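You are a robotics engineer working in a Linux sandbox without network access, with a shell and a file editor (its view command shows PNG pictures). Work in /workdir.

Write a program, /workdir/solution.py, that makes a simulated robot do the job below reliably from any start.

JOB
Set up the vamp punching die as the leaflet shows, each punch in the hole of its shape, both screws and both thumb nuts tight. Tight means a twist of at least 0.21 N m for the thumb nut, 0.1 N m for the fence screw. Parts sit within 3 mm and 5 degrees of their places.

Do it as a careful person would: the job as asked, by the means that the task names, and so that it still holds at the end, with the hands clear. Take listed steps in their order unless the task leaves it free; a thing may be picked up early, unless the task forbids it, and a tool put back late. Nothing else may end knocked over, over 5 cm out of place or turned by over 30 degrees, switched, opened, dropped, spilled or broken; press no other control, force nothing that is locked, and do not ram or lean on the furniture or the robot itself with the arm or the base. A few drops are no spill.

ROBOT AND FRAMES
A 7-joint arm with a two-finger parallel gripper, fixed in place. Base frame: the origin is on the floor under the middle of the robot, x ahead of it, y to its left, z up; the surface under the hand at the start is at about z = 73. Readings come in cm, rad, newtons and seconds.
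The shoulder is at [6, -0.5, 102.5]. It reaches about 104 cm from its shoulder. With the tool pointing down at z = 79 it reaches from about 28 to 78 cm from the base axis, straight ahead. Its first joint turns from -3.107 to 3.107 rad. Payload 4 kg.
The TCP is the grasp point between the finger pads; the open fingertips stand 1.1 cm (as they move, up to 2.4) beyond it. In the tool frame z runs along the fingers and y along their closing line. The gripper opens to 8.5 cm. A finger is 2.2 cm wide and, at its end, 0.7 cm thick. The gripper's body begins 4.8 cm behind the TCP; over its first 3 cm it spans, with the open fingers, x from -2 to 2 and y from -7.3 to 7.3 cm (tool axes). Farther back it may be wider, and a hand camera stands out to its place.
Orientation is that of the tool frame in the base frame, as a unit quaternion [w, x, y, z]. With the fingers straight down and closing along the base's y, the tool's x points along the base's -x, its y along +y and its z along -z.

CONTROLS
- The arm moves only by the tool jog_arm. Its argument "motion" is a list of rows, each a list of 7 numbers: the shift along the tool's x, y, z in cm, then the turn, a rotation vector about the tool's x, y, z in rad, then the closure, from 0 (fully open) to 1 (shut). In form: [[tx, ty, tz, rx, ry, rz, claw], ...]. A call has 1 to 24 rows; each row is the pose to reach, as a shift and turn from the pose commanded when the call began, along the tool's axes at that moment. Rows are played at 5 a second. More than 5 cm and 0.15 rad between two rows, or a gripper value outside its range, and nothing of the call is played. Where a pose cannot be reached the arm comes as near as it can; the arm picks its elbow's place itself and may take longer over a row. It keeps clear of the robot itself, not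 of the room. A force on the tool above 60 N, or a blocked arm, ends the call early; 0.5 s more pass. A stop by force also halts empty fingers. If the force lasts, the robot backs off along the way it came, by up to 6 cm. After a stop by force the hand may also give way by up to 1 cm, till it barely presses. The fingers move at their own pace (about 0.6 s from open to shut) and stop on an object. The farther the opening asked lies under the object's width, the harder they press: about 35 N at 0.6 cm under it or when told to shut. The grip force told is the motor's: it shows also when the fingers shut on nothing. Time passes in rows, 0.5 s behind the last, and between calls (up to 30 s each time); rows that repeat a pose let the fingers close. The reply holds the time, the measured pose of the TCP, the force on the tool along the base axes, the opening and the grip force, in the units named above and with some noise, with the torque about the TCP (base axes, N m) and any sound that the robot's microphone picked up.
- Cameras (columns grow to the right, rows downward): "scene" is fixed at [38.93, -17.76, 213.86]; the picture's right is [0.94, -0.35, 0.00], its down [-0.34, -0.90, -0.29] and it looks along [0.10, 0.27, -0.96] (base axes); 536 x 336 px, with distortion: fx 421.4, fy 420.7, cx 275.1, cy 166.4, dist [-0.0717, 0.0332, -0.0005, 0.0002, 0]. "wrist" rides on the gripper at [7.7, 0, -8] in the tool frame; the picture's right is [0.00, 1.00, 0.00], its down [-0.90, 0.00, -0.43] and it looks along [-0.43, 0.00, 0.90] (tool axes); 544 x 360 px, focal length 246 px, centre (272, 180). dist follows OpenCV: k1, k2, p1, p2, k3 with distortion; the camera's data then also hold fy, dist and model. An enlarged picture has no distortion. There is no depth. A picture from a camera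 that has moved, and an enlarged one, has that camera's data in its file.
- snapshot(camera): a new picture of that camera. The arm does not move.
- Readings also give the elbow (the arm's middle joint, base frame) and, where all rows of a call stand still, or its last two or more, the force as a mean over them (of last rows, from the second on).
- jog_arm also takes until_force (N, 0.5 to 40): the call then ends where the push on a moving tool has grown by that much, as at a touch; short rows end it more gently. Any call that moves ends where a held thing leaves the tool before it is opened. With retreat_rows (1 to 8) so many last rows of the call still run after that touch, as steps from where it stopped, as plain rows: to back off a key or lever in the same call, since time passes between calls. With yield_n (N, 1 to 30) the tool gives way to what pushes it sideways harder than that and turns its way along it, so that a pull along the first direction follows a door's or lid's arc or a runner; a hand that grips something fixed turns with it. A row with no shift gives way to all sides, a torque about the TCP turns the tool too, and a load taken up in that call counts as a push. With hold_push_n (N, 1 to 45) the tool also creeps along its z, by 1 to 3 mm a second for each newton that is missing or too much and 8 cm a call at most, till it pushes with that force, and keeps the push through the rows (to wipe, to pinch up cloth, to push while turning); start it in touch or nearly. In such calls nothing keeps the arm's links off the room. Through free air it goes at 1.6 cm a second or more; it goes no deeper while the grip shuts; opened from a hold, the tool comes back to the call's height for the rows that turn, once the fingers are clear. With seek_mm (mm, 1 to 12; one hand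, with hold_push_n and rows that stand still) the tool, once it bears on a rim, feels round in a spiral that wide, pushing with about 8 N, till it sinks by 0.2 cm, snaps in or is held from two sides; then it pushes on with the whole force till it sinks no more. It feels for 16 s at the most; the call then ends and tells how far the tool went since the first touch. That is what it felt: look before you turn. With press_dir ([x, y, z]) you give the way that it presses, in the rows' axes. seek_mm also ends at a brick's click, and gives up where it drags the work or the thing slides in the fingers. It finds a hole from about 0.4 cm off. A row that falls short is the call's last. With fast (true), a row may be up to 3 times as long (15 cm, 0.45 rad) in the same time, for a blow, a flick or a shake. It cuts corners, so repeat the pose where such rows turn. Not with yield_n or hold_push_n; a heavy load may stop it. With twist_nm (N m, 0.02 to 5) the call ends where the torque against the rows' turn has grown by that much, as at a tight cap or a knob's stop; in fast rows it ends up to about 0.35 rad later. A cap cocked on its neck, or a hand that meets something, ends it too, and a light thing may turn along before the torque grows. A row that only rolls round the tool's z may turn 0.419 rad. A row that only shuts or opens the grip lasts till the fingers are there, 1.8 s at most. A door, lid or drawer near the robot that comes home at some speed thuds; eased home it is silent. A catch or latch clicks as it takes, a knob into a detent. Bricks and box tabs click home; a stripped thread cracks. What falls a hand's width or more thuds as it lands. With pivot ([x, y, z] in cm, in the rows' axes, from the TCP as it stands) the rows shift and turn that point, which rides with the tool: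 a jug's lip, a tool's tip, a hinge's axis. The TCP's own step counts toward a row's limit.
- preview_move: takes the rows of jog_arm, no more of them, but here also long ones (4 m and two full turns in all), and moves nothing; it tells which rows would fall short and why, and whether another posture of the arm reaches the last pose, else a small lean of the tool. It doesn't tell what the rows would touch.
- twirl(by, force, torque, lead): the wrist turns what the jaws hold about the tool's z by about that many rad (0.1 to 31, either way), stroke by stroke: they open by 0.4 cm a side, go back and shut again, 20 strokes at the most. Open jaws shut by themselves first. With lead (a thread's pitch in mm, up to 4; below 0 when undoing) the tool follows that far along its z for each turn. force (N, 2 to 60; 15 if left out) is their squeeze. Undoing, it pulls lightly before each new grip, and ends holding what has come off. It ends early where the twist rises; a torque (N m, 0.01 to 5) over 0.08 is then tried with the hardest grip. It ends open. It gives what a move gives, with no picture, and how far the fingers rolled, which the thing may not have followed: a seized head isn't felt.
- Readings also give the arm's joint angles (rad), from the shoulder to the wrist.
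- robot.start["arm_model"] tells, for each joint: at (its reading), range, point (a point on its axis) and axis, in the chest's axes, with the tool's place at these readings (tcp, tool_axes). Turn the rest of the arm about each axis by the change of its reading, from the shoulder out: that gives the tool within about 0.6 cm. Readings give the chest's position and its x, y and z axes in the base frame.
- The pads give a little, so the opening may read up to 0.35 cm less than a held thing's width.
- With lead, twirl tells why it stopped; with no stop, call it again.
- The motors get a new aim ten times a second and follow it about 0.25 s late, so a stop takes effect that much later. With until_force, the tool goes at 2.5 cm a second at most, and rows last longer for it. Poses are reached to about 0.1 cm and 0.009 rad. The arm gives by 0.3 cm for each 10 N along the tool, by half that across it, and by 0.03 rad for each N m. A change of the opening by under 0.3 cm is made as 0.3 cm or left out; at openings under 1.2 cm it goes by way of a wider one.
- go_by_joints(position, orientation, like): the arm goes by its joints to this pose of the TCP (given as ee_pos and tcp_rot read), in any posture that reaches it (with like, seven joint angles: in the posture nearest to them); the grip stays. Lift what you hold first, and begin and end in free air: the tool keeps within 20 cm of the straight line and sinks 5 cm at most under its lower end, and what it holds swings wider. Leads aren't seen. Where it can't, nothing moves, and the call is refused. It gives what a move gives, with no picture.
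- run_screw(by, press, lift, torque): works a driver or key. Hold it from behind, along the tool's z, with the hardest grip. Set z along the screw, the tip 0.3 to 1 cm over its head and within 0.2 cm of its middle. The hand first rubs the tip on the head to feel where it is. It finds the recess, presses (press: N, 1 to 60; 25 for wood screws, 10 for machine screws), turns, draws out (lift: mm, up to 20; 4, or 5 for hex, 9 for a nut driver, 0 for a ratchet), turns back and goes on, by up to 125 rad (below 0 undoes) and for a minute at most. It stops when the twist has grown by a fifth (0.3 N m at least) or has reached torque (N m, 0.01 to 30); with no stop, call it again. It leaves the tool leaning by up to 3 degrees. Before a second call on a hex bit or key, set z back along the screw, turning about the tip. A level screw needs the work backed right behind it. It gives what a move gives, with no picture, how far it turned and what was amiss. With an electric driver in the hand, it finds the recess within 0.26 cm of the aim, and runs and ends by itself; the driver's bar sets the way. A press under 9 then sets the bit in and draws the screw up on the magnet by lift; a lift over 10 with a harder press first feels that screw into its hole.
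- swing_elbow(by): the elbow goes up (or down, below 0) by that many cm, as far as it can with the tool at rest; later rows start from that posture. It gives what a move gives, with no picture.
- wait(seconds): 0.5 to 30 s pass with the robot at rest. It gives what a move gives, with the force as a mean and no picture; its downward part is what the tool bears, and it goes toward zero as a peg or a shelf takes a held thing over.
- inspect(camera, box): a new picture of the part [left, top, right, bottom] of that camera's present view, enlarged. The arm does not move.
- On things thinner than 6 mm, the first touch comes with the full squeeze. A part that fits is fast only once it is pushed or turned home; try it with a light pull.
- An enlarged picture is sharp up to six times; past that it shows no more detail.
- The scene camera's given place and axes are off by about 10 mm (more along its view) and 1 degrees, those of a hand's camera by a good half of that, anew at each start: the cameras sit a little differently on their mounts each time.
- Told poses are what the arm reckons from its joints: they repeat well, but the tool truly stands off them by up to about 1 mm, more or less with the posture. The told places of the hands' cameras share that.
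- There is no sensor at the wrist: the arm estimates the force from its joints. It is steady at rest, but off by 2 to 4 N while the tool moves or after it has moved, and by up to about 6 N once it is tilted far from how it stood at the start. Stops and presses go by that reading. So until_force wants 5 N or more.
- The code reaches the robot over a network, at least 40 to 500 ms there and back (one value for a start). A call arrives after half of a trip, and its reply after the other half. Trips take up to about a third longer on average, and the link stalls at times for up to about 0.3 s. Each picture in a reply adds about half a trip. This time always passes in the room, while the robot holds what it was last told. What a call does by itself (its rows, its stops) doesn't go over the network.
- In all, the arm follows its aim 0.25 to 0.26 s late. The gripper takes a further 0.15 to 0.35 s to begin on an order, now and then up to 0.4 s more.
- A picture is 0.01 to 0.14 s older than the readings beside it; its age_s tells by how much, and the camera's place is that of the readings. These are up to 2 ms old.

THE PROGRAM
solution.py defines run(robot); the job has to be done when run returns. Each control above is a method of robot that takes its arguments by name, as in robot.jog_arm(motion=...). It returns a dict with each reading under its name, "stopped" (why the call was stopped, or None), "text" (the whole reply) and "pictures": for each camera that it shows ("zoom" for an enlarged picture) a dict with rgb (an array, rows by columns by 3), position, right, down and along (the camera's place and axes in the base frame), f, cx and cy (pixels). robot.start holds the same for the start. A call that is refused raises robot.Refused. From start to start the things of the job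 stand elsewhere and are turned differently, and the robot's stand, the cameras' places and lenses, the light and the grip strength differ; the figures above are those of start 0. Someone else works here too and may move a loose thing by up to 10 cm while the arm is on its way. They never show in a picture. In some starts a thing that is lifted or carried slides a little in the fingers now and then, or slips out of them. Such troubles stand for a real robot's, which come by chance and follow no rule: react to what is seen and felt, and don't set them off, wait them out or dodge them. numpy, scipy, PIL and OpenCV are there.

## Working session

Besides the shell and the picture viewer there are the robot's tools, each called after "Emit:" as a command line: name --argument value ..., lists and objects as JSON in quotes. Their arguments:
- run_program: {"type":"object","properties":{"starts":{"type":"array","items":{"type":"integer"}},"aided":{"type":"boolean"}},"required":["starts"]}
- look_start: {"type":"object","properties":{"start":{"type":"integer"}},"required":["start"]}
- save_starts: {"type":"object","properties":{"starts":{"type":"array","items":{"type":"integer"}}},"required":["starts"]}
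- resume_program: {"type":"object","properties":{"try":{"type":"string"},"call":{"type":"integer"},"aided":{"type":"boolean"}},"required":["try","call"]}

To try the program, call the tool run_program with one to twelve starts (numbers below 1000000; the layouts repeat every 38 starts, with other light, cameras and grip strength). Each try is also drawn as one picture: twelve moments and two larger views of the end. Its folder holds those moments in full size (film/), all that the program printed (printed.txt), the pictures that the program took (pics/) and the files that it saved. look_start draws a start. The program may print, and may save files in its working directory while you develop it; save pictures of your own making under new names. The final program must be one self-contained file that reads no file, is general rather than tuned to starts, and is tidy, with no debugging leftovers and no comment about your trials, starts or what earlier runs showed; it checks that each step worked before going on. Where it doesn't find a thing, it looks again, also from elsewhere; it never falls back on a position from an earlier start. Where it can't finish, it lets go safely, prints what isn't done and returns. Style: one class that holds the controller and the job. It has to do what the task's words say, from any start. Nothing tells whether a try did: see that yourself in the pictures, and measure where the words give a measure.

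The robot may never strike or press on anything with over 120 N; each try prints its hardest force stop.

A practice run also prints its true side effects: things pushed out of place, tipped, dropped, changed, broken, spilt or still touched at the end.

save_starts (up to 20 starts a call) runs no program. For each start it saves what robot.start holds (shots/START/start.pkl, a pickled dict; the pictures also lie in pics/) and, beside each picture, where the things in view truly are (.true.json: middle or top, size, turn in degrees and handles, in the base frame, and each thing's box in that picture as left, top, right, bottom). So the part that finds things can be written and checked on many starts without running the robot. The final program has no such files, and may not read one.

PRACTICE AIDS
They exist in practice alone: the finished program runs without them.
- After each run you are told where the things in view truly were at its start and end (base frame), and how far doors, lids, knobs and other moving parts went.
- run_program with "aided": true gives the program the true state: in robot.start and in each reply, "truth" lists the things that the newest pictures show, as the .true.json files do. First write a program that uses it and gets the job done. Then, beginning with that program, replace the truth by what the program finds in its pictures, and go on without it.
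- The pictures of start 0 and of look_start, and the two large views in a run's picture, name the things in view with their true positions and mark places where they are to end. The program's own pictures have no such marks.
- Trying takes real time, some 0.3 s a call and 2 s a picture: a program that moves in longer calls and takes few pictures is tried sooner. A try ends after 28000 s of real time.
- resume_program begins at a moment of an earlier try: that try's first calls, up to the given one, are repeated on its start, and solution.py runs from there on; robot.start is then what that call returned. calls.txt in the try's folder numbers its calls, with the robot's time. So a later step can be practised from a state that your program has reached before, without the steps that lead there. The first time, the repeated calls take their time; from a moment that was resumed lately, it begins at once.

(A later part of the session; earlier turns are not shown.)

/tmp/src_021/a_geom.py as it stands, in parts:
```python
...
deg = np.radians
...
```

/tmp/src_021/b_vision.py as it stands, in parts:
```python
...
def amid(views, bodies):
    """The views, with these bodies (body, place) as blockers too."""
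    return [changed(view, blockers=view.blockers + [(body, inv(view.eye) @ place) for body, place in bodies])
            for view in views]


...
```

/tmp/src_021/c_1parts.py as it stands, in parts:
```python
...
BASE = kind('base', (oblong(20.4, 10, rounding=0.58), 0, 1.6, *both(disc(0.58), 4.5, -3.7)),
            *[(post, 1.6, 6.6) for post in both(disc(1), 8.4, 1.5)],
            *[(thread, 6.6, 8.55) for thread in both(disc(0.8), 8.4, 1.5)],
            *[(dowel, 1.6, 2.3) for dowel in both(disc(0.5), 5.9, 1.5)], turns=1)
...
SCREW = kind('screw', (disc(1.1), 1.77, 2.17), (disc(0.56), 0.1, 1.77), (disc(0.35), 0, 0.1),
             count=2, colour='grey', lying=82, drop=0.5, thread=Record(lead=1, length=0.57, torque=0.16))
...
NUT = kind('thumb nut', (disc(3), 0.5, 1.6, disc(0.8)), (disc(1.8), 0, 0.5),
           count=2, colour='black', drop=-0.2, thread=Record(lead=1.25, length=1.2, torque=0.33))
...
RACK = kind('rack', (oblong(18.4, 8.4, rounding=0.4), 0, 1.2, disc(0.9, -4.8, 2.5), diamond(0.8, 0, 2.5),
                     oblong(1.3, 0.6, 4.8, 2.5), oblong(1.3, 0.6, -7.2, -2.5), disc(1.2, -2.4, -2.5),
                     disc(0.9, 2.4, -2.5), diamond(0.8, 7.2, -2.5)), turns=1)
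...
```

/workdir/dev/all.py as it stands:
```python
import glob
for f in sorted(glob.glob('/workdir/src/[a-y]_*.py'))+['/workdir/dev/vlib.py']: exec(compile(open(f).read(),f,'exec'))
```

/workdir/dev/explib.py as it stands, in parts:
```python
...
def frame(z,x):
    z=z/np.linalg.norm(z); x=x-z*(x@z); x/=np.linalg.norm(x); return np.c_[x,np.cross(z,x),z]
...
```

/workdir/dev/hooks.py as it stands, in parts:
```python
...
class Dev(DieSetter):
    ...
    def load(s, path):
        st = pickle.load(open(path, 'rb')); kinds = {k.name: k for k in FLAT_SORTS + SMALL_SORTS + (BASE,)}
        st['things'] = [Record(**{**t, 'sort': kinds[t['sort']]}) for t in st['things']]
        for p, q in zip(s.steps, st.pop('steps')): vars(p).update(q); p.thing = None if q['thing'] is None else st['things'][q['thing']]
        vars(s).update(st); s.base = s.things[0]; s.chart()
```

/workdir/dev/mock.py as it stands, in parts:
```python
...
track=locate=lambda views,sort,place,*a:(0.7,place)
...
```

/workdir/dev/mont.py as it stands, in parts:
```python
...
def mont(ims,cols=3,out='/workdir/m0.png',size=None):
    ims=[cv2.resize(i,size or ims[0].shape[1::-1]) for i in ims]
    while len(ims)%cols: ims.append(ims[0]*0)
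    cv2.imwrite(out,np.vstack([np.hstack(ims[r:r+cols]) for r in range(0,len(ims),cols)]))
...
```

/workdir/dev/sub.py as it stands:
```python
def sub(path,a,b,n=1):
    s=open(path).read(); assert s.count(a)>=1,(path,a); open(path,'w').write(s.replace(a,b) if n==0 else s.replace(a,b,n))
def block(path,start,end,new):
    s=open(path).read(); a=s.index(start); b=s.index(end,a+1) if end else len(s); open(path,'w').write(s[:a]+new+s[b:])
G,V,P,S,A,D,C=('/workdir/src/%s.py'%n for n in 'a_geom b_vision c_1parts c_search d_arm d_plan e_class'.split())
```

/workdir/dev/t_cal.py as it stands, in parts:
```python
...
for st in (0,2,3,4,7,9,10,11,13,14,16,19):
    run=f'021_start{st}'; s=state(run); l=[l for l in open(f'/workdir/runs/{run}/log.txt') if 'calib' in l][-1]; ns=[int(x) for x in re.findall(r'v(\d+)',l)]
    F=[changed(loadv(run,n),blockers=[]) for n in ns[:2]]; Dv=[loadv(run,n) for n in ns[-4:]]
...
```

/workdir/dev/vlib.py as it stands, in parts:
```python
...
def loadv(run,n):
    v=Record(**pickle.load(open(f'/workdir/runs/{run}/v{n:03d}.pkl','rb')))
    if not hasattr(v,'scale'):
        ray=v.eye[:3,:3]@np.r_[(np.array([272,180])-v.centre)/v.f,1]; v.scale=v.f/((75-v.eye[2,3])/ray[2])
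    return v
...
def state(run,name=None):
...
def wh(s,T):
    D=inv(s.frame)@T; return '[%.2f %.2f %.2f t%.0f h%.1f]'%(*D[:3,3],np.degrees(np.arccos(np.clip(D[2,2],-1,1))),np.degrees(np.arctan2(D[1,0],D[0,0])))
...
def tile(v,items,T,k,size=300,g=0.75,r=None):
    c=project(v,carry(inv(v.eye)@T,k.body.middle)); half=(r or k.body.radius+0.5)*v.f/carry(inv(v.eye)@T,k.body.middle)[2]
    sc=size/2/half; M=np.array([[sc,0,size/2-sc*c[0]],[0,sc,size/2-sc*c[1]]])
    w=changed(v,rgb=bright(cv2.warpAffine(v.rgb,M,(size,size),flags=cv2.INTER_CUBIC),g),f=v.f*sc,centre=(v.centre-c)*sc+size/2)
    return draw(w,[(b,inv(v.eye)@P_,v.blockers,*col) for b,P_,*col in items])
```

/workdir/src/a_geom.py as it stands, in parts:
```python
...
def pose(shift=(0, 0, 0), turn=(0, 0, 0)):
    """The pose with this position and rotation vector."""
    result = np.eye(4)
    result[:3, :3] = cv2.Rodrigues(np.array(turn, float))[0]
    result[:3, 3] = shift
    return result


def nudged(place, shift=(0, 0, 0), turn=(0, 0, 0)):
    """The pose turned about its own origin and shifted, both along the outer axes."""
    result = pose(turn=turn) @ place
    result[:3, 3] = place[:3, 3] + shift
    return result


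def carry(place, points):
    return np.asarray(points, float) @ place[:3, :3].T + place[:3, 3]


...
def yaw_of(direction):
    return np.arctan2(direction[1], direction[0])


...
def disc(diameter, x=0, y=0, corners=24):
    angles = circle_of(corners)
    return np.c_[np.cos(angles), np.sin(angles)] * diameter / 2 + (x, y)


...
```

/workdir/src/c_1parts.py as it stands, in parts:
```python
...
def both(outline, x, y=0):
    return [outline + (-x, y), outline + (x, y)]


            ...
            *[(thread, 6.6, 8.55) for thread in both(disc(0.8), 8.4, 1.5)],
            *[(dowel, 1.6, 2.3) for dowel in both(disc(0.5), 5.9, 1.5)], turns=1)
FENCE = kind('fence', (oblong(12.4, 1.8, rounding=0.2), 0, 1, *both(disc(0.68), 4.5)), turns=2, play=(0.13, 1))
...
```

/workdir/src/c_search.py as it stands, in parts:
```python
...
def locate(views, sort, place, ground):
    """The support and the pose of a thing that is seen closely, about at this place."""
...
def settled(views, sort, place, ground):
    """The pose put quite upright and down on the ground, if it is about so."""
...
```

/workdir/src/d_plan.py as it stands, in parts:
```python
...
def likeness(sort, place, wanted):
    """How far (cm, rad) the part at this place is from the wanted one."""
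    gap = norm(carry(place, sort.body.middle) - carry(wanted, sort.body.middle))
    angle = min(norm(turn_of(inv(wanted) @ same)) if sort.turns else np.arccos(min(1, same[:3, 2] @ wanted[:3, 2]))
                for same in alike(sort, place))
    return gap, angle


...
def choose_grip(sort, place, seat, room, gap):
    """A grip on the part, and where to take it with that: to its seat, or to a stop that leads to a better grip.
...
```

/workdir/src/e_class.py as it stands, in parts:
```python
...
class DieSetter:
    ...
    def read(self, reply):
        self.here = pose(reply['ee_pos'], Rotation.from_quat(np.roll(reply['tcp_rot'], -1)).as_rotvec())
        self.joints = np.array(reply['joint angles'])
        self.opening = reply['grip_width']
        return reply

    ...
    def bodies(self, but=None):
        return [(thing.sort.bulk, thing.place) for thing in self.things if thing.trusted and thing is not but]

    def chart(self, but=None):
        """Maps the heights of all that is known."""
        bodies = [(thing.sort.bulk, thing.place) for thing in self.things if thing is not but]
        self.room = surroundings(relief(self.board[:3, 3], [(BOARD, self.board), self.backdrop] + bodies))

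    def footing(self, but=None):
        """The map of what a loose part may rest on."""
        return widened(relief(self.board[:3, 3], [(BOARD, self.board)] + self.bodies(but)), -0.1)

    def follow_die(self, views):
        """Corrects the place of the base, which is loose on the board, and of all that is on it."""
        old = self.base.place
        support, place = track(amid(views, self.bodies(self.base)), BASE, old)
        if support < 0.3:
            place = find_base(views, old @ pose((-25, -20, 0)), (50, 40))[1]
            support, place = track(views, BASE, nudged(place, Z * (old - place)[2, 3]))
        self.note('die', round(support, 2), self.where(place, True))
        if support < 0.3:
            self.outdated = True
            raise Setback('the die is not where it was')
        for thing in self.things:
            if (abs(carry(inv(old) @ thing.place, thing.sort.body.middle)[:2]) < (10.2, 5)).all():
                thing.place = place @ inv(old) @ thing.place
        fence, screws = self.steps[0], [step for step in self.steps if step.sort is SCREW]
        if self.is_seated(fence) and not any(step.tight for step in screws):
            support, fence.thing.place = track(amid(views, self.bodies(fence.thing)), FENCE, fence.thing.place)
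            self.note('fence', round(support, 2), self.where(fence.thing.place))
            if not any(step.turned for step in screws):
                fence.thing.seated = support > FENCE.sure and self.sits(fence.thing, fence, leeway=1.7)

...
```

```bash
cd /workdir; export OPENBLAS_NUM_THREADS=1; cat > dev/t_flip.py <<'E'
exec(open('/workdir/dev/all.py').read())
s=state('021_start16','17'); s.chart(); print([t.sort.name[:5] for t in s.things if not t.seated])
s.things=[t for t in s.things if t.sort is not NUT]; s.chart()
for sort,seat,cases in ((NUT,pose((8.4,1.5,7.82)),[(-8,8,180,0),(-39,5,180,0),(30,12,180,0),(-37,5,90,80),(-32,-16,90,10),(20,-20,90,45)]),):
  for u,v,tilt,hd in cases:
    place=s.board@pose((u,v,0),Z*deg(hd))@pose(turn=X*deg(tilt))@pose(-sort.body.middle); place=nudged(place,Z*(s.board[2,3]-carry(place,sort.body.points)[:,2].min()))
    out=[wh(s,place)]; S_=s.board@seat
    for _ in range(5):
        t=time.time(); g,p=choose_grip(sort,place,S_,s.room,0.35)
        if g is None: out.append('NONE'); break
        out.append(('seat' if p is S_ else wh(s,p))+' %.1f %.0fs'%(g.costs[0],time.time()-t)); place=p
        if p is S_: break
    print(*out,sep=' -> ',flush=True)
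E
ls runs/021_start16/state*; timeout 560 python dev/t_flip.py; cat /tmp/m1.txt | tail -7
```

```text
runs/021_start16/state_1.pkl
runs/021_start16/state_10.pkl
runs/021_start16/state_11.pkl
runs/021_start16/state_12.pkl
runs/021_start16/state_13.pkl
runs/021_start16/state_14.pkl
runs/021_start16/state_15.pkl
runs/021_start16/state_16.pkl
runs/021_start16/state_17.pkl
runs/021_start16/state_18.pkl
runs/021_start16/state_19.pkl
runs/021_start16/state_2.pkl
runs/021_start16/state_3.pkl
runs/021_start16/state_4.pkl
runs/021_start16/state_5.pkl
runs/021_start16/state_6.pkl
runs/021_start16/state_7.pkl
runs/021_start16/state_8.pkl
runs/021_start16/state_9.pkl
runs/021_start16/state_s1.pkl
runs/021_start16/state_s2.pkl
runs/021_start16/state_s3.pkl
runs/021_start16/state_s4.pkl
runs/021_start16/state_s5.pkl
runs/021_start16/state_s6.pkl
runs/021_start16/state_s7.pkl
['rack', 'screw', 'screw', 'thumb', 'thumb']
[-8.00 8.00 1.60 t180 h-0.0] -> [25.81 -11.58 1.50 t90 h59.9] 2.7 10s -> [26.51 -11.98 0.00 t0 h34.9] 1.2 5s -> seat 0.1 2s
[-39.00 5.00 1.60 t180 h-0.0] -> [-38.75 5.70 1.50 t90 h110.4] 2.1 9s -> [-38.00 5.98 -0.00 t0 h110.4] 1.2 5s -> seat 0.1 2s
[30.00 12.00 1.60 t180 h-0.0] -> [26.37 -11.20 1.50 t90 h9.9] 2.1 8s -> [26.51 -11.98 0.00 t0 h34.9] 1.2 6s -> seat 0.1 2s
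[-37.79 5.14 1.50 t90 h80.0] -> [-38.00 5.98 -0.00 t0 h110.4] 1.2 6s -> seat 0.1 2s
[-32.14 -15.21 1.50 t90 h10.0] -> NONE
[19.43 -19.43 1.50 t90 h45.0] -> [26.51 -11.98 0.00 t0 h34.9] 1.2 5s -> seat 0.1 2s
The die is set up; both screws and both thumb nuts are tight.
0 calls 355 time 918 cpu 133
The die is set up; both screws and both thumb nuts are tight.
2 calls 338 time 867 cpu 129
The die is set up; both screws and both thumb nuts are tight.
4 calls 381 time 976 cpu 140
```

```bash
cd /workdir; export OPENBLAS_NUM_THREADS=1; (timeout 1500 python dev/mock.py 9,10,19 > /tmp/m1.txt 2>&1 &); cat > dev/t_track.py <<'E'
exec(open('/workdir/dev/all.py').read())
import re
for st in (0,2,3,4,7,9,10,11,13,14,16,19):
    run=f'021_start{st}'; L=open(f'/workdir/runs/{run}/log.txt').read().split('\n'); out=[]
    for i,l in enumerate(L[:-1]):
        m=re.search(r'examine (fence|pad|guide|strike).*?\] (\[.*?\]) was',l); n=re.search(r'STATE (\d+) ',L[i+1])
        if m and n:
            s=state(run,n[1]); V=[loadv(run,int(x)) for x in re.findall(r'v(\d+)',l.split('[')[0])[-2:]]; t=time.time()
            q,p=track(amid(V,s.bodies(s.base)),BASE,s.base.place)
            q2,p2=track(amid(V,s.bodies(s.base)),BASE,nudged(s.base.place,(0.7,-0.5,0),Z*0.05))
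            D_=inv(s.frame)@p; out.append('%s %.2f[%.2f %.2f %.1f]%s vs %s'%(m[1][0],q,*D_[:2,3],np.degrees(yaw_of(D_[:,0])),'' if norm((p2-p)[:3,3])<.03 else '!!%.2f'%q2,re.sub(r' \S+ t\d+','',m[2])))
    print(st,' | '.join(out),flush=True)
E
python dev/t_track.py
```

```text
0 f 0.17[0.02 -0.01 -0.2] vs [0.06 -3.58 h-179.8] | p 0.23[-0.01 0.05 -0.0] vs [-0.00 1.55 h179.8]
2 f 0.17[-0.03 0.05 -0.1] vs [-0.02 -3.74 h179.7] | p 0.28[-0.01 0.02 0.0] vs [-0.04 1.53 h179.8] | g 0.44[0.02 0.06 -0.0] vs [0.03 1.52 h-0.1] | s 0.39[-0.02 0.04 0.0]!!0.39 vs [0.01 1.52 h179.9]
3 f 0.14[-0.03 0.03 -0.1] vs [-0.01 -3.66 h-179.9] | p 0.19[0.01 0.01 -0.2]!!0.19 vs [0.04 1.54 h-179.8] | g 0.36[-0.03 0.02 -0.1] vs [-0.01 1.56 h-0.1] | s 0.36[-0.04 0.04 -0.1] vs [0.01 1.55 h179.9]
4 f 0.18[0.02 0.05 -0.2] vs [-0.03 -3.72 h179.8] | p 0.44[0.01 0.00 -0.0] vs [-0.04 1.54 h-179.9] | g 0.36[0.02 0.06 -0.1] vs [-0.03 1.54 h0.1]
7 f 0.18[0.04 0.02 0.1] vs [-0.03 -3.75 h179.9] | p 0.30[-0.04 0.01 0.1] vs [-0.03 1.54 h179.8] | g 0.36[-0.03 0.11 0.5] vs [0.00 1.55 h0.5] | s 0.41[-0.03 0.13 0.4] vs [-0.05 1.58 h-179.8]
9 f 0.13[-0.04 -0.00 -0.1] vs [0.00 -3.64 h-179.9] | p 0.23[-0.03 -0.00 -0.0] vs [-0.04 1.54 h179.9] | g 0.32[0.01 0.01 0.3]!!0.31 vs [-0.04 1.51 h-0.1] | s 0.34[0.01 0.03 0.2] vs [-0.01 1.53 h-179.9]
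10 f 0.12[-0.01 0.02 -0.2] vs [0.00 -3.63 h-179.8]
11 f 0.14[0.00 0.01 0.0] vs [0.08 -3.66 h-179.5] | p 0.23[-0.01 0.02 -0.0] vs [0.03 1.55 h-179.8] | g 0.39[-0.02 0.02 -0.0] vs [-0.07 1.47 h0.0] | s 0.38[-0.01 0.04 -0.1] vs [0.03 1.55 h-180.0]
13 f 0.21[0.10 0.02 0.0] vs [0.04 -3.73 h179.9] | p 0.25[0.00 0.01 0.0] vs [-0.05 1.59 h0.0] | g 0.40[-0.00 0.06 0.0] vs [-0.03 1.57 h0.1] | s 0.43[0.01 0.03 -0.0] vs [-0.06 1.51 h180.0]
14 f 0.18[0.05 -0.00 -0.2] vs [0.11 -3.83 h180.0] | p 0.33[-0.01 -0.03 -0.1] vs [0.01 1.45 h179.8] | g 0.41[0.00 -0.01 -0.1] vs [0.05 1.43 h-0.1] | s 0.47[0.03 -0.01 -0.1] vs [0.03 1.42 h-180.0]
16 f 0.21[0.01 0.02 -0.1] vs [0.01 -3.70 h179.9] | p 0.48[0.03 -0.01 -0.0] vs [0.01 1.54 h179.8] | g 0.42[0.03 0.03 0.1] vs [-0.02 1.50 h0.1] | s 0.37[-0.01 0.05 0.1] vs [-0.03 1.49 h-179.9]
19 f 0.18[0.06 0.04 -0.0]!!0.09 vs [0.10 -3.74 h179.8] | p 0.35[0.00 0.00 0.0] vs [-0.04 1.50 h0.0] | g 0.42[0.00 0.00 -0.0] vs [0.03 1.51 h-0.1] | s 0.37[-0.00 0.02 -0.0] vs [0.01 1.48 h179.8]
```

```bash
cd /workdir; export OPENBLAS_NUM_THREADS=1; python - <<'E'
exec(open('/workdir/dev/sub.py').read())
sub(C,"        if support < 0.3:\n            place = find_base","        if support < BASE.sure:\n            place = find_base")
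sub(C,"        if support < 0.3:\n            self.outdated","        if support < BASE.sure:\n            self.outdated")
sub(P,"for dowel in both(disc(0.5), 5.9, 1.5)], turns=1)","for dowel in both(disc(0.5), 5.9, 1.5)], turns=1, sure=0.23)")
E
cat > dev/t_loc.py <<'E'
exec(open('/workdir/dev/all.py').read())
import re
ims=[]
for st in (4,11,10,7,19,2):
    run=f'021_start{st}'; k=0
    for l in open(f'/workdir/runs/{run}/log.txt'):
        m=re.search(r'examine screw (\[.*?\]) \[(-?4\.\d+) (-[34]\.\d+) ',l)
        if m and k<3:
            k+=1; s=state(run,'1'); V=amid([loadv(run,int(x)) for x in re.findall(r'v(\d+)',l.split('[')[0])[-2:]],s.bodies()); t=time.time()
            seat=s.frame@pose((np.sign(float(m[2]))*4.5,-3.7,1.43)); g=s.footing(); q,p=locate(V,SCREW,seat,g); p2=settled(V,SCREW,p,g)
            print(st,m[1],m[2],m[3],'->','%.2f'%q,wh(s,p),wh(s,p2),np.round(likeness(SCREW,p2,seat),2),'%.1fs'%(time.time()-t))
            if st in(4,11,7): ims+=[tile(v,[(SCREW.body,p2)],p2,SCREW,260,r=1.6) for v in V]
mont(ims,6,'/workdir/m0.png',None)
bad=0
for run,ns,T in pickle.load(open('/workdir/dev/nuts.pkl','rb')):
    s=state(run); s.things=[t for t in s.things if t.sort is not NUT and not t.sort.colour and t.sort in(BASE,RACK)]; V=[loadv(run,n) for n in ns]
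    q,p=locate(V,NUT,T,s.footing()); z=carry(inv(s.frame),carry(p,NUT.spot))[2]
    print('%.2f%s'%(z,'U' if p[2,2]>0 else 'i'),end=' ')
E
python dev/t_loc.py; cat /tmp/m1.txt
```

```text
4 [0.477 0.481] -4.48 -3.68 -> 0.48 [-4.50 -3.68 1.41 t1 h0.1] [-4.47 -3.68 1.41 t0 h0.1] [0.05 0.  ] 1.1s
4 [0.208 0.325 0.   ] 4.65 -3.43 -> 0.33 [4.34 -3.67 1.45 t11 h44.9] [4.34 -3.67 1.45 t11 h44.8] [0.15 0.19] 1.2s
4 [0.224 0.339 0.   ] 4.66 -3.40 -> 0.32 [4.32 -3.66 1.42 t11 h44.8] [4.32 -3.66 1.42 t11 h44.7] [0.17 0.19] 0.8s
11 [0.21  0.426 0.292] -4.71 -3.99 -> 0.42 [-4.41 -4.26 1.41 t11 h45.0] [-4.41 -4.26 1.41 t11 h45.0] [0.42 0.19] 1.8s
11 [0.411 0.411 0.279] -4.71 -4.01 -> 0.44 [-4.32 -3.71 1.29 t12 h44.7] [-4.32 -3.71 1.29 t12 h44.7] [0.23 0.21] 2.7s
11 [0.391 0.391 0.304] -4.69 -4.01 -> 0.37 [-4.68 -4.38 1.42 t11 h44.2] [-4.68 -4.38 1.42 t11 h44.2] [0.5 0.2] 2.4s
10 [0.057 0.492] -4.81 -4.28 -> 0.54 [-4.46 -3.98 1.53 t14 h45.3] [-4.46 -3.98 1.53 t14 h45.3] [0.5  0.25] 0.3s
10 [0.42  0.39  0.292] -4.80 -4.32 -> 0.48 [-4.34 -4.37 1.34 t11 h45.5] [-4.34 -4.37 1.34 t11 h45.5] [0.66 0.19] 4.7s
10 [0.442 0.442 0.227] -4.82 -4.32 -> 0.48 [-4.48 -4.01 1.55 t13 h45.1] [-4.48 -4.01 1.55 t13 h45.0] [0.51 0.23] 3.3s
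7 [0.416 0.416 0.219] -4.46 -3.72 -> 0.42 [-4.46 -3.72 1.44 t0 h-0.3] [-4.47 -3.72 1.44 t0 h-0.3] [0.04 0.  ] 3.1s
7 [0.469 0.435 0.   ] 4.50 -3.67 -> 0.46 [4.50 -3.67 1.43 t1 h0.1] [4.54 -3.70 1.43 t0 h0.1] [0.04 0.  ] 0.6s
19 [0.45  0.453 0.196] -4.48 -3.70 -> 0.46 [-4.50 -3.70 1.43 t1 h0.0] [-4.48 -3.72 1.43 t0 h0.0] [0.02 0.  ] 1.5s
19 [0.532 0.534] 4.52 -3.69 -> 0.52 [4.51 -3.68 1.41 t0 h0.1] [4.51 -3.70 1.41 t0 h0.1] [0.02 0.  ] 0.3s
2 [0.512 0.515] -4.50 -3.69 -> 0.50 [-4.51 -3.69 1.39 t0 h-0.2] [-4.51 -3.68 1.39 t0 h-0.3] [0.05 0.  ] 0.4s
2 [0.469 0.466 0.   ] 4.51 -3.69 -> 0.49 [4.51 -3.68 1.39 t0 h0.1] [4.52 -3.68 1.39 t0 h0.1] [0.05 0.  ] 0.4s
1.04U 8.96U 0.93U 0.89U 9.02U 0.90U 0.90U 8.89U 1.07U 0.56i 0.61i 0.62i 1.07U 1.07U 9.05U 9.00U 0.92U 0.94U 0.48i 0.96U 0.51i 0.47i 8.82i 8.58i 8.50i 8.48i 0.98U 0.91U 0.40i 0.45i 0.42i 0.41i 0.36i 0.36i 8.34i 0.85U 0.90U 0.85U 8.84U 0.37i 1.00U 0.98U 8.95U 9.13i 0.98U 0.99U 0.98U 9.79U 9.77U 9.75U 0.53i 1.04U 8.98U 1.09U 8.96U 0.58i 1.07U 1.01U 0.57i 9.34i 
```

View /workdir/m0.png

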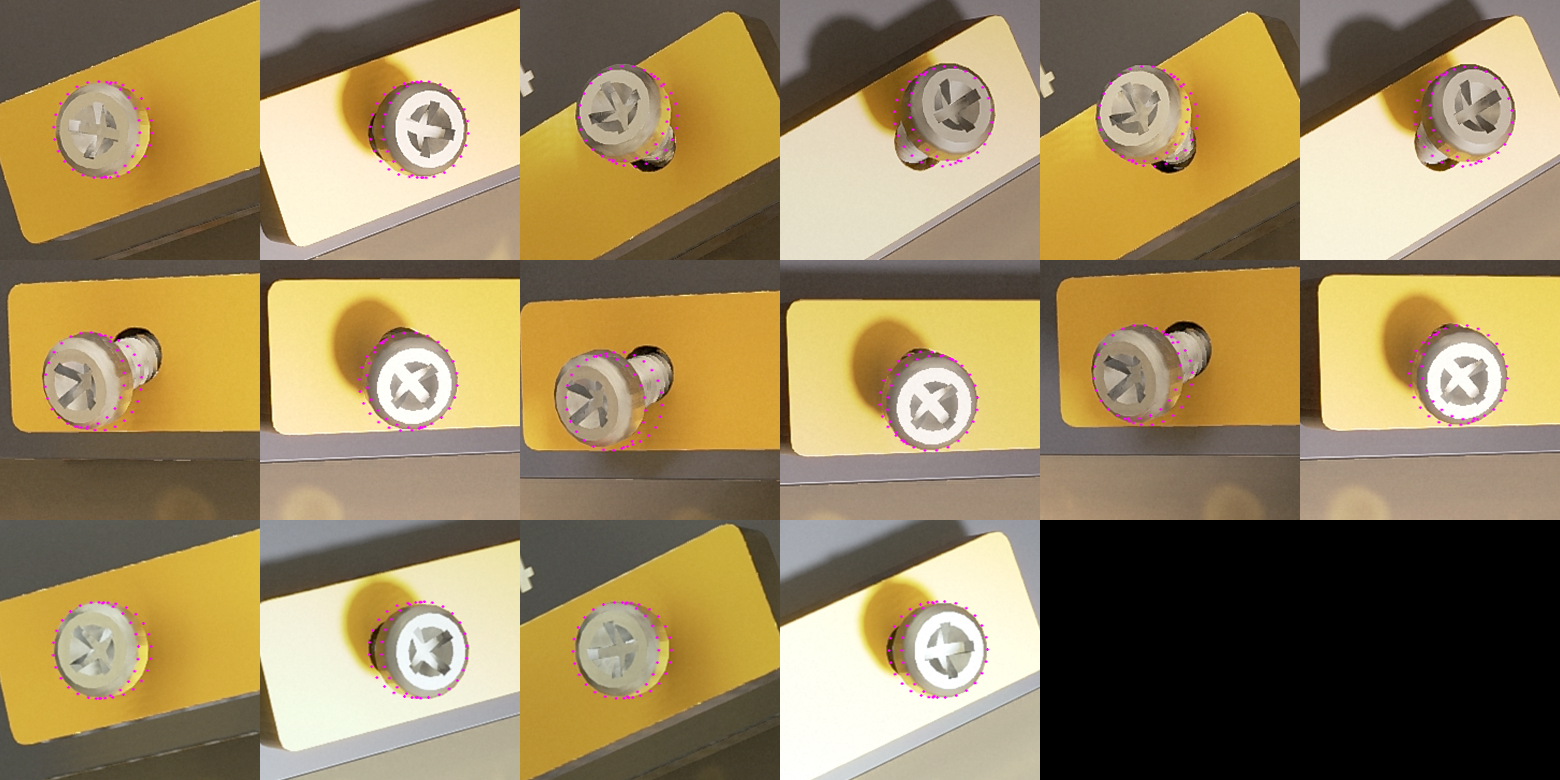

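```bash
cd /workdir; wc -l src/*; cat /tmp/m1.txt | tail -30
```

```text
  146 src/a_geom.py
  297 src/b_vision.py
    4 src/build.sh
   79 src/c_1parts.py
  191 src/c_search.py
  111 src/d_arm.py
  254 src/d_plan.py
  619 src/e_class.py
    4 src/z_run.py
 1705 total
```

```bash
cd /workdir; cat src/a_geom.py src/c_1parts.py
```

```text
"""Sets up the vamp punching die as its leaflet shows.

Lengths are in cm, angles in rad, poses are 4x4 matrices. The die's frame has its origin on the
board under the middle of the base, x along the base, y away from the fence and z up.
"""
from contextlib import suppress
from functools import lru_cache
from itertools import islice, product
from types import SimpleNamespace as Record

import cv2
import numpy as np
from numpy.linalg import inv, norm
from scipy import ndimage
from scipy.spatial.transform import Rotation

X, Y, Z = np.eye(3)
deg = np.radians


def changed(record, **fields):
    return Record(**{**vars(record), **fields})


# ---------------------------------------------------------------- poses

def pose(shift=(0, 0, 0), turn=(0, 0, 0)):
    """The pose with this position and rotation vector."""
    result = np.eye(4)
    result[:3, :3] = cv2.Rodrigues(np.array(turn, float))[0]
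    result[:3, 3] = shift
    return result


def nudged(place, shift=(0, 0, 0), turn=(0, 0, 0)):
    """The pose turned about its own origin and shifted, both along the outer axes."""
    result = pose(turn=turn) @ place
    result[:3, 3] = place[:3, 3] + shift
    return result


def carry(place, points):
    return np.asarray(points, float) @ place[:3, :3].T + place[:3, 3]


def turn_of(place):
    return Rotation.from_matrix(place[:3, :3]).as_rotvec()


def unit(vector):
    return vector / np.maximum(norm(vector, axis=-1, keepdims=True), 1e-9)


def turn_onto(a, b):
    """The shortest turn that takes direction a to direction b."""
    axis = np.cross(a, b)
    return unit(axis) * np.arctan2(norm(axis), a @ b)


def yaw_of(direction):
    return np.arctan2(direction[1], direction[0])


def wrap(angle):
    return (angle + np.pi) % (2 * np.pi) - np.pi


def circle_of(count):
    return np.arange(count) * 2 * np.pi / count


# ---------------------------------------------------------------- shapes

def disc(diameter, x=0, y=0, corners=24):
    angles = circle_of(corners)
    return np.c_[np.cos(angles), np.sin(angles)] * diameter / 2 + (x, y)


def oblong(length, width, x=0, y=0, rounding=0):
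    corners = np.array([(1, 1), (-1, 1), (-1, -1), (1, -1)]) * (length / 2 - rounding, width / 2 - rounding)
    if rounding:
        angles = (np.arange(4)[:, None] + np.linspace(0, 1, 4)).ravel() * np.pi / 2
        corners = np.repeat(corners, 4, axis=0) + rounding * np.c_[np.cos(angles), np.sin(angles)]
    return corners + (x, y)


def diamond(side, x=0, y=0):
    return disc(side * 2 ** 0.5, x, y, corners=4)


def shape(*prisms, spacing=0.2, colour=None, painted=1):
    """A body of convex prisms (outline, bottom, top, holes...): its edge samples and bounding planes.

    A sample holds its point, the edge's direction and the normals of the two faces that meet there.
    So many prisms as are painted, from the first on, have the colour.
    """
    samples, hulls, corners, ends = [], [], [], []

    def add_edge(start, end, face_a, face_b):
        count = max(1, round(norm(end - start) / spacing))
        for share in (np.arange(count) + 0.5) / count:
            samples.append([start + share * (end - start), unit(end - start), face_a, face_b])

    for outline, bottom, top, *holes in prisms:
        ring = np.c_[outline, np.zeros(len(outline))]
        following = np.roll(ring, -1, axis=0)
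        sides = unit(np.cross(following - ring, Z))
        for i, side in enumerate(sides):
            add_edge(ring[i] + bottom * Z, ring[i] + top * Z, sides[i - 1], side)
        for height, face in ((bottom, -Z), (top, Z)):
            for start, end, side in zip(ring, following, sides):
                add_edge(start + height * Z, end + height * Z, side, face)
            for hole in holes:
                for start, end in zip(hole, np.roll(hole, -1, axis=0)):
                    add_edge(np.r_[start, height], np.r_[end, height], face, face)
        hulls.append(np.r_[np.c_[sides, -(sides * ring).sum(1)], [[0, 0, 1, -top], [0, 0, -1, bottom]]])
        corners.append(np.r_[ring + bottom * Z, ring + top * Z])
        ends.append(len(samples))
    points, along, face_a, face_b = np.array(samples).transpose(1, 0, 2)
    bend = (face_a * face_b).sum(1)
    low, high = points.min(0), points.max(0)
    return Record(points=points, along=along, face_a=face_a, face_b=face_b, sharp=(bend < 0.5) | (bend > 0.9999),
                  colour=colour, painted=np.arange(len(points)) < ends[:painted][-1], hulls=hulls, corners=corners,
                  middle=(low + high) / 2, radius=norm(high - low) / 2, top=high[2])


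def hidden(points, eye, body):
    """Which points the body hides from the eye, all in the body's frame."""
    result = np.zeros(len(points), bool)
    for planes in body.hulls:
        start = points @ planes[:, :3].T + planes[:, 3] + 0.02
        slope = (eye - points) @ planes[:, :3].T
        crossing = -start / np.where(abs(slope) < 1e-9, 1e-9, slope)
        enter = np.where(slope < 0, crossing, 0).max(1).clip(0)
        result |= enter < np.where(slope >= 0, crossing, 1).min(1)
    return result


def facing_edges(body, eye):
    """The numbers of the body's edge samples that the eye (in its frame) sees, and which are on its outline."""
    sight = eye - body.points
    a, b = (sight * body.face_a).sum(1) > 0, (sight * body.face_b).sum(1) > 0
    seen = np.flatnonzero((a ^ b) | (body.sharp & a))
    if len(body.hulls) > 1:
        seen = seen[~hidden(body.points[seen], eye, body)]
    return seen, (a ^ b)[seen]


# ---------------------------------------------------------------- the die's parts

def kind(name, *prisms, count=1, turns=0, flips=False, colour=None, lying=90, sure=0.38, drop=0.0, give=0.0,
         play=None, thread=None):
    """A sort of thing, best held by its first prism. It looks the same after 1/turns of a turn (0: any turn).

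    Small parts have a colour and lie at an angle (degrees) when they fall over. From a support of sure on, a match
    in the pictures is trusted. A part is let go by drop over its seat, and a grip squashes it by give. It counts as
    seated within its play (cm, degrees). A thread has a lead (mm), a length to go and the torque to reach.
    """
    body = shape(*prisms, spacing=0.14 if colour else 0.3, colour=colour, painted=len(prisms) if thread else 1)
    outline, bottom, top = prisms[0][:3]
    balance = np.average([corners.mean(0) for corners in body.corners], axis=0,
                         weights=[cv2.contourArea(np.float32(prism[0])) * (prism[2] - prism[1]) for prism in prisms])
    return Record(name=name, body=body, bulk=body, count=count, turns=turns, flips=flips, colour=colour, drop=drop,
                  give=give, thread=thread, sure=sure, lying=deg(lying), prisms=prisms, outline=outline,
                  grip=(bottom, top), balance=balance, play=play or (0.3, 4.5 if colour else 1.5),
                  spot=body.middle if colour == 'grey' else Z * (bottom + top) / 2)


def both(outline, x, y=0):
    return [outline + (-x, y), outline + (x, y)]


def punch(name, shank, head, count, turns, colour, drop=0.6):
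    return kind(name, (head, 2.3, 3.7), (shank, 0.25, 2.3), (shank * 0.6, 0, 0.25),
                count=count, turns=turns, colour=colour, drop=drop)


POST_HOLES = both(disc(1.1), 8.4)
BASE = kind('base', (oblong(20.4, 10, rounding=0.58), 0, 1.6, *both(disc(0.58), 4.5, -3.7)),
            *[(post, 1.6, 6.6) for post in both(disc(1), 8.4, 1.5)],
            *[(thread, 6.6, 8.55) for thread in both(disc(0.8), 8.4, 1.5)],
            *[(dowel, 1.6, 2.3) for dowel in both(disc(0.5), 5.9, 1.5)], turns=1, sure=0.23)
FENCE = kind('fence', (oblong(12.4, 1.8, rounding=0.2), 0, 1, *both(disc(0.68), 4.5)), turns=2, play=(0.13, 1))
PAD = kind('pad', (oblong(13.8, 4.6, rounding=0.4), 0, 1, *both(disc(0.7), 5.9)), turns=2)
GUIDE = kind('guide plate', (oblong(19.8, 5.6, rounding=0.5), 0, 1, *POST_HOLES, *both(disc(0.9), 4.6, 1.3),
                             *both(diamond(0.8), 1.5, 1.3), *both(oblong(1.3, 0.6), 3.1, -1.3), disc(1.2, 0, -1.3)),
             turns=1)
STRIKE = kind('strike plate', (oblong(19.8, 4.4, rounding=0.5), 0, 0.8, *POST_HOLES), (disc(2.6), 0.8, 2.4), turns=2)
SCREW = kind('screw', (disc(1.1), 1.77, 2.17), (disc(0.56), 0.1, 1.77), (disc(0.35), 0, 0.1),
             count=2, colour='grey', lying=82, drop=0.5, play=(0.5, 18),
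             thread=Record(lead=1, length=0.57, torque=0.17))
SPRING = kind('spring', (disc(2.4), 0, 2.4, disc(1.1)), count=2, flips=True, colour='red', drop=0.1, give=0.5)
BUSH = kind('bush', (disc(1.9), 0, 1.4, disc(1.1)), count=2, flips=True, colour='bronze', drop=0.1)
NUT = kind('thumb nut', (disc(3), 0.5, 1.6, disc(0.8)), (disc(1.8), 0, 0.5),
           count=2, colour='black', drop=-0.1, play=(0.3, 8), thread=Record(lead=1.25, length=0.72, torque=0.32))
LARGE = punch('large punch', disc(1.1), disc(1.7), 1, 0, 'red')
SLOT = punch('slot punch', oblong(1.2, 0.5), oblong(1.7, 1.2), 2, 2, 'blue', drop=1)
DIAMOND = punch('diamond punch', oblong(0.7, 0.7), oblong(1.2, 1.2), 2, 4, 'green')
ROUND = punch('round punch', disc(0.8), disc(1.4), 2, 0, 'gold')
RACK = kind('rack', (oblong(18.4, 8.4, rounding=0.4), 0, 1.2, disc(0.9, -4.8, 2.5), diamond(0.8, 0, 2.5),
                     oblong(1.3, 0.6, 4.8, 2.5), oblong(1.3, 0.6, -7.2, -2.5), disc(1.2, -2.4, -2.5),
                     disc(0.9, 2.4, -2.5), diamond(0.8, 7.2, -2.5)), turns=1)
BLOCK = kind('screw block', (oblong(8, 2.65, rounding=0.3), 0, 1.2, *both(disc(0.6), 2.2)), turns=2)
DRIVER = kind('screwdriver', (oblong(10.4, 3.1, -4.45, rounding=1.1), 1.1, 1.5), (oblong(10, 0.6, 5.75), 1.1, 1.5),
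              turns=1, sure=0.25)
DRIVER.bulk = shape((oblong(11.2, 3.7, -4.45), 0, 3.4), (oblong(10.5, 1, 5.75), 0, 2), spacing=99)
BOARD = shape((oblong(88.8, 38.8, 0, -4), -0.9, 0), (oblong(88.8, 1.5, 0, 14.65), 0, 1.2), spacing=1)
FLOOR = shape((oblong(130, 9, 0, -29.7), -1, -0.9), spacing=99)
LEAFLET = shape((oblong(41.8, 30.4, 0, 15.2), -0.1, 0), spacing=1)
STAND = shape((oblong(43, 32, 0, 15.2), -3, 0.5), spacing=99)
BACKDROP = shape(*[(oblong(90, 20, 0, 28 + 2.3 * step), 0, 4 + 4 * step) for step in range(7)], spacing=99)
FLAT_SORTS = GUIDE, RACK, STRIKE, PAD, FENCE, BLOCK, DRIVER
SMALL_SORTS = SPRING, LARGE, SLOT, DIAMOND, ROUND, BUSH, NUT, SCREW


def pair(sort, x, y, z, angle=0):
    return [(sort, pose((side * x, y, z), Z * angle)) for side in (-1, 1)]


LEAFLET_STEPS = [
    (FENCE, pose((0, -3.7, 1.6))), *pair(SCREW, 4.5, -3.7, 1.43), (PAD, pose((0, 1.5, 1.6))),
    *pair(SPRING, 8.4, 1.5, 1.6), (GUIDE, pose((0, 1.5, 4))), *pair(DIAMOND, 1.5, 2.8, 2.7, np.pi / 4),
    *pair(SLOT, 3.1, 0.2, 2.7), (LARGE, pose((0, 0.2, 2.7))), *pair(ROUND, 4.6, 2.8, 2.7),
    *pair(BUSH, 8.4, 1.5, 5), (STRIKE, pose((0, 1.5, 6.4))), *pair(NUT, 8.4, 1.5, 7.92)]
PART_NAMES = [sort.name for sort, _ in LEAFLET_STEPS]
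```

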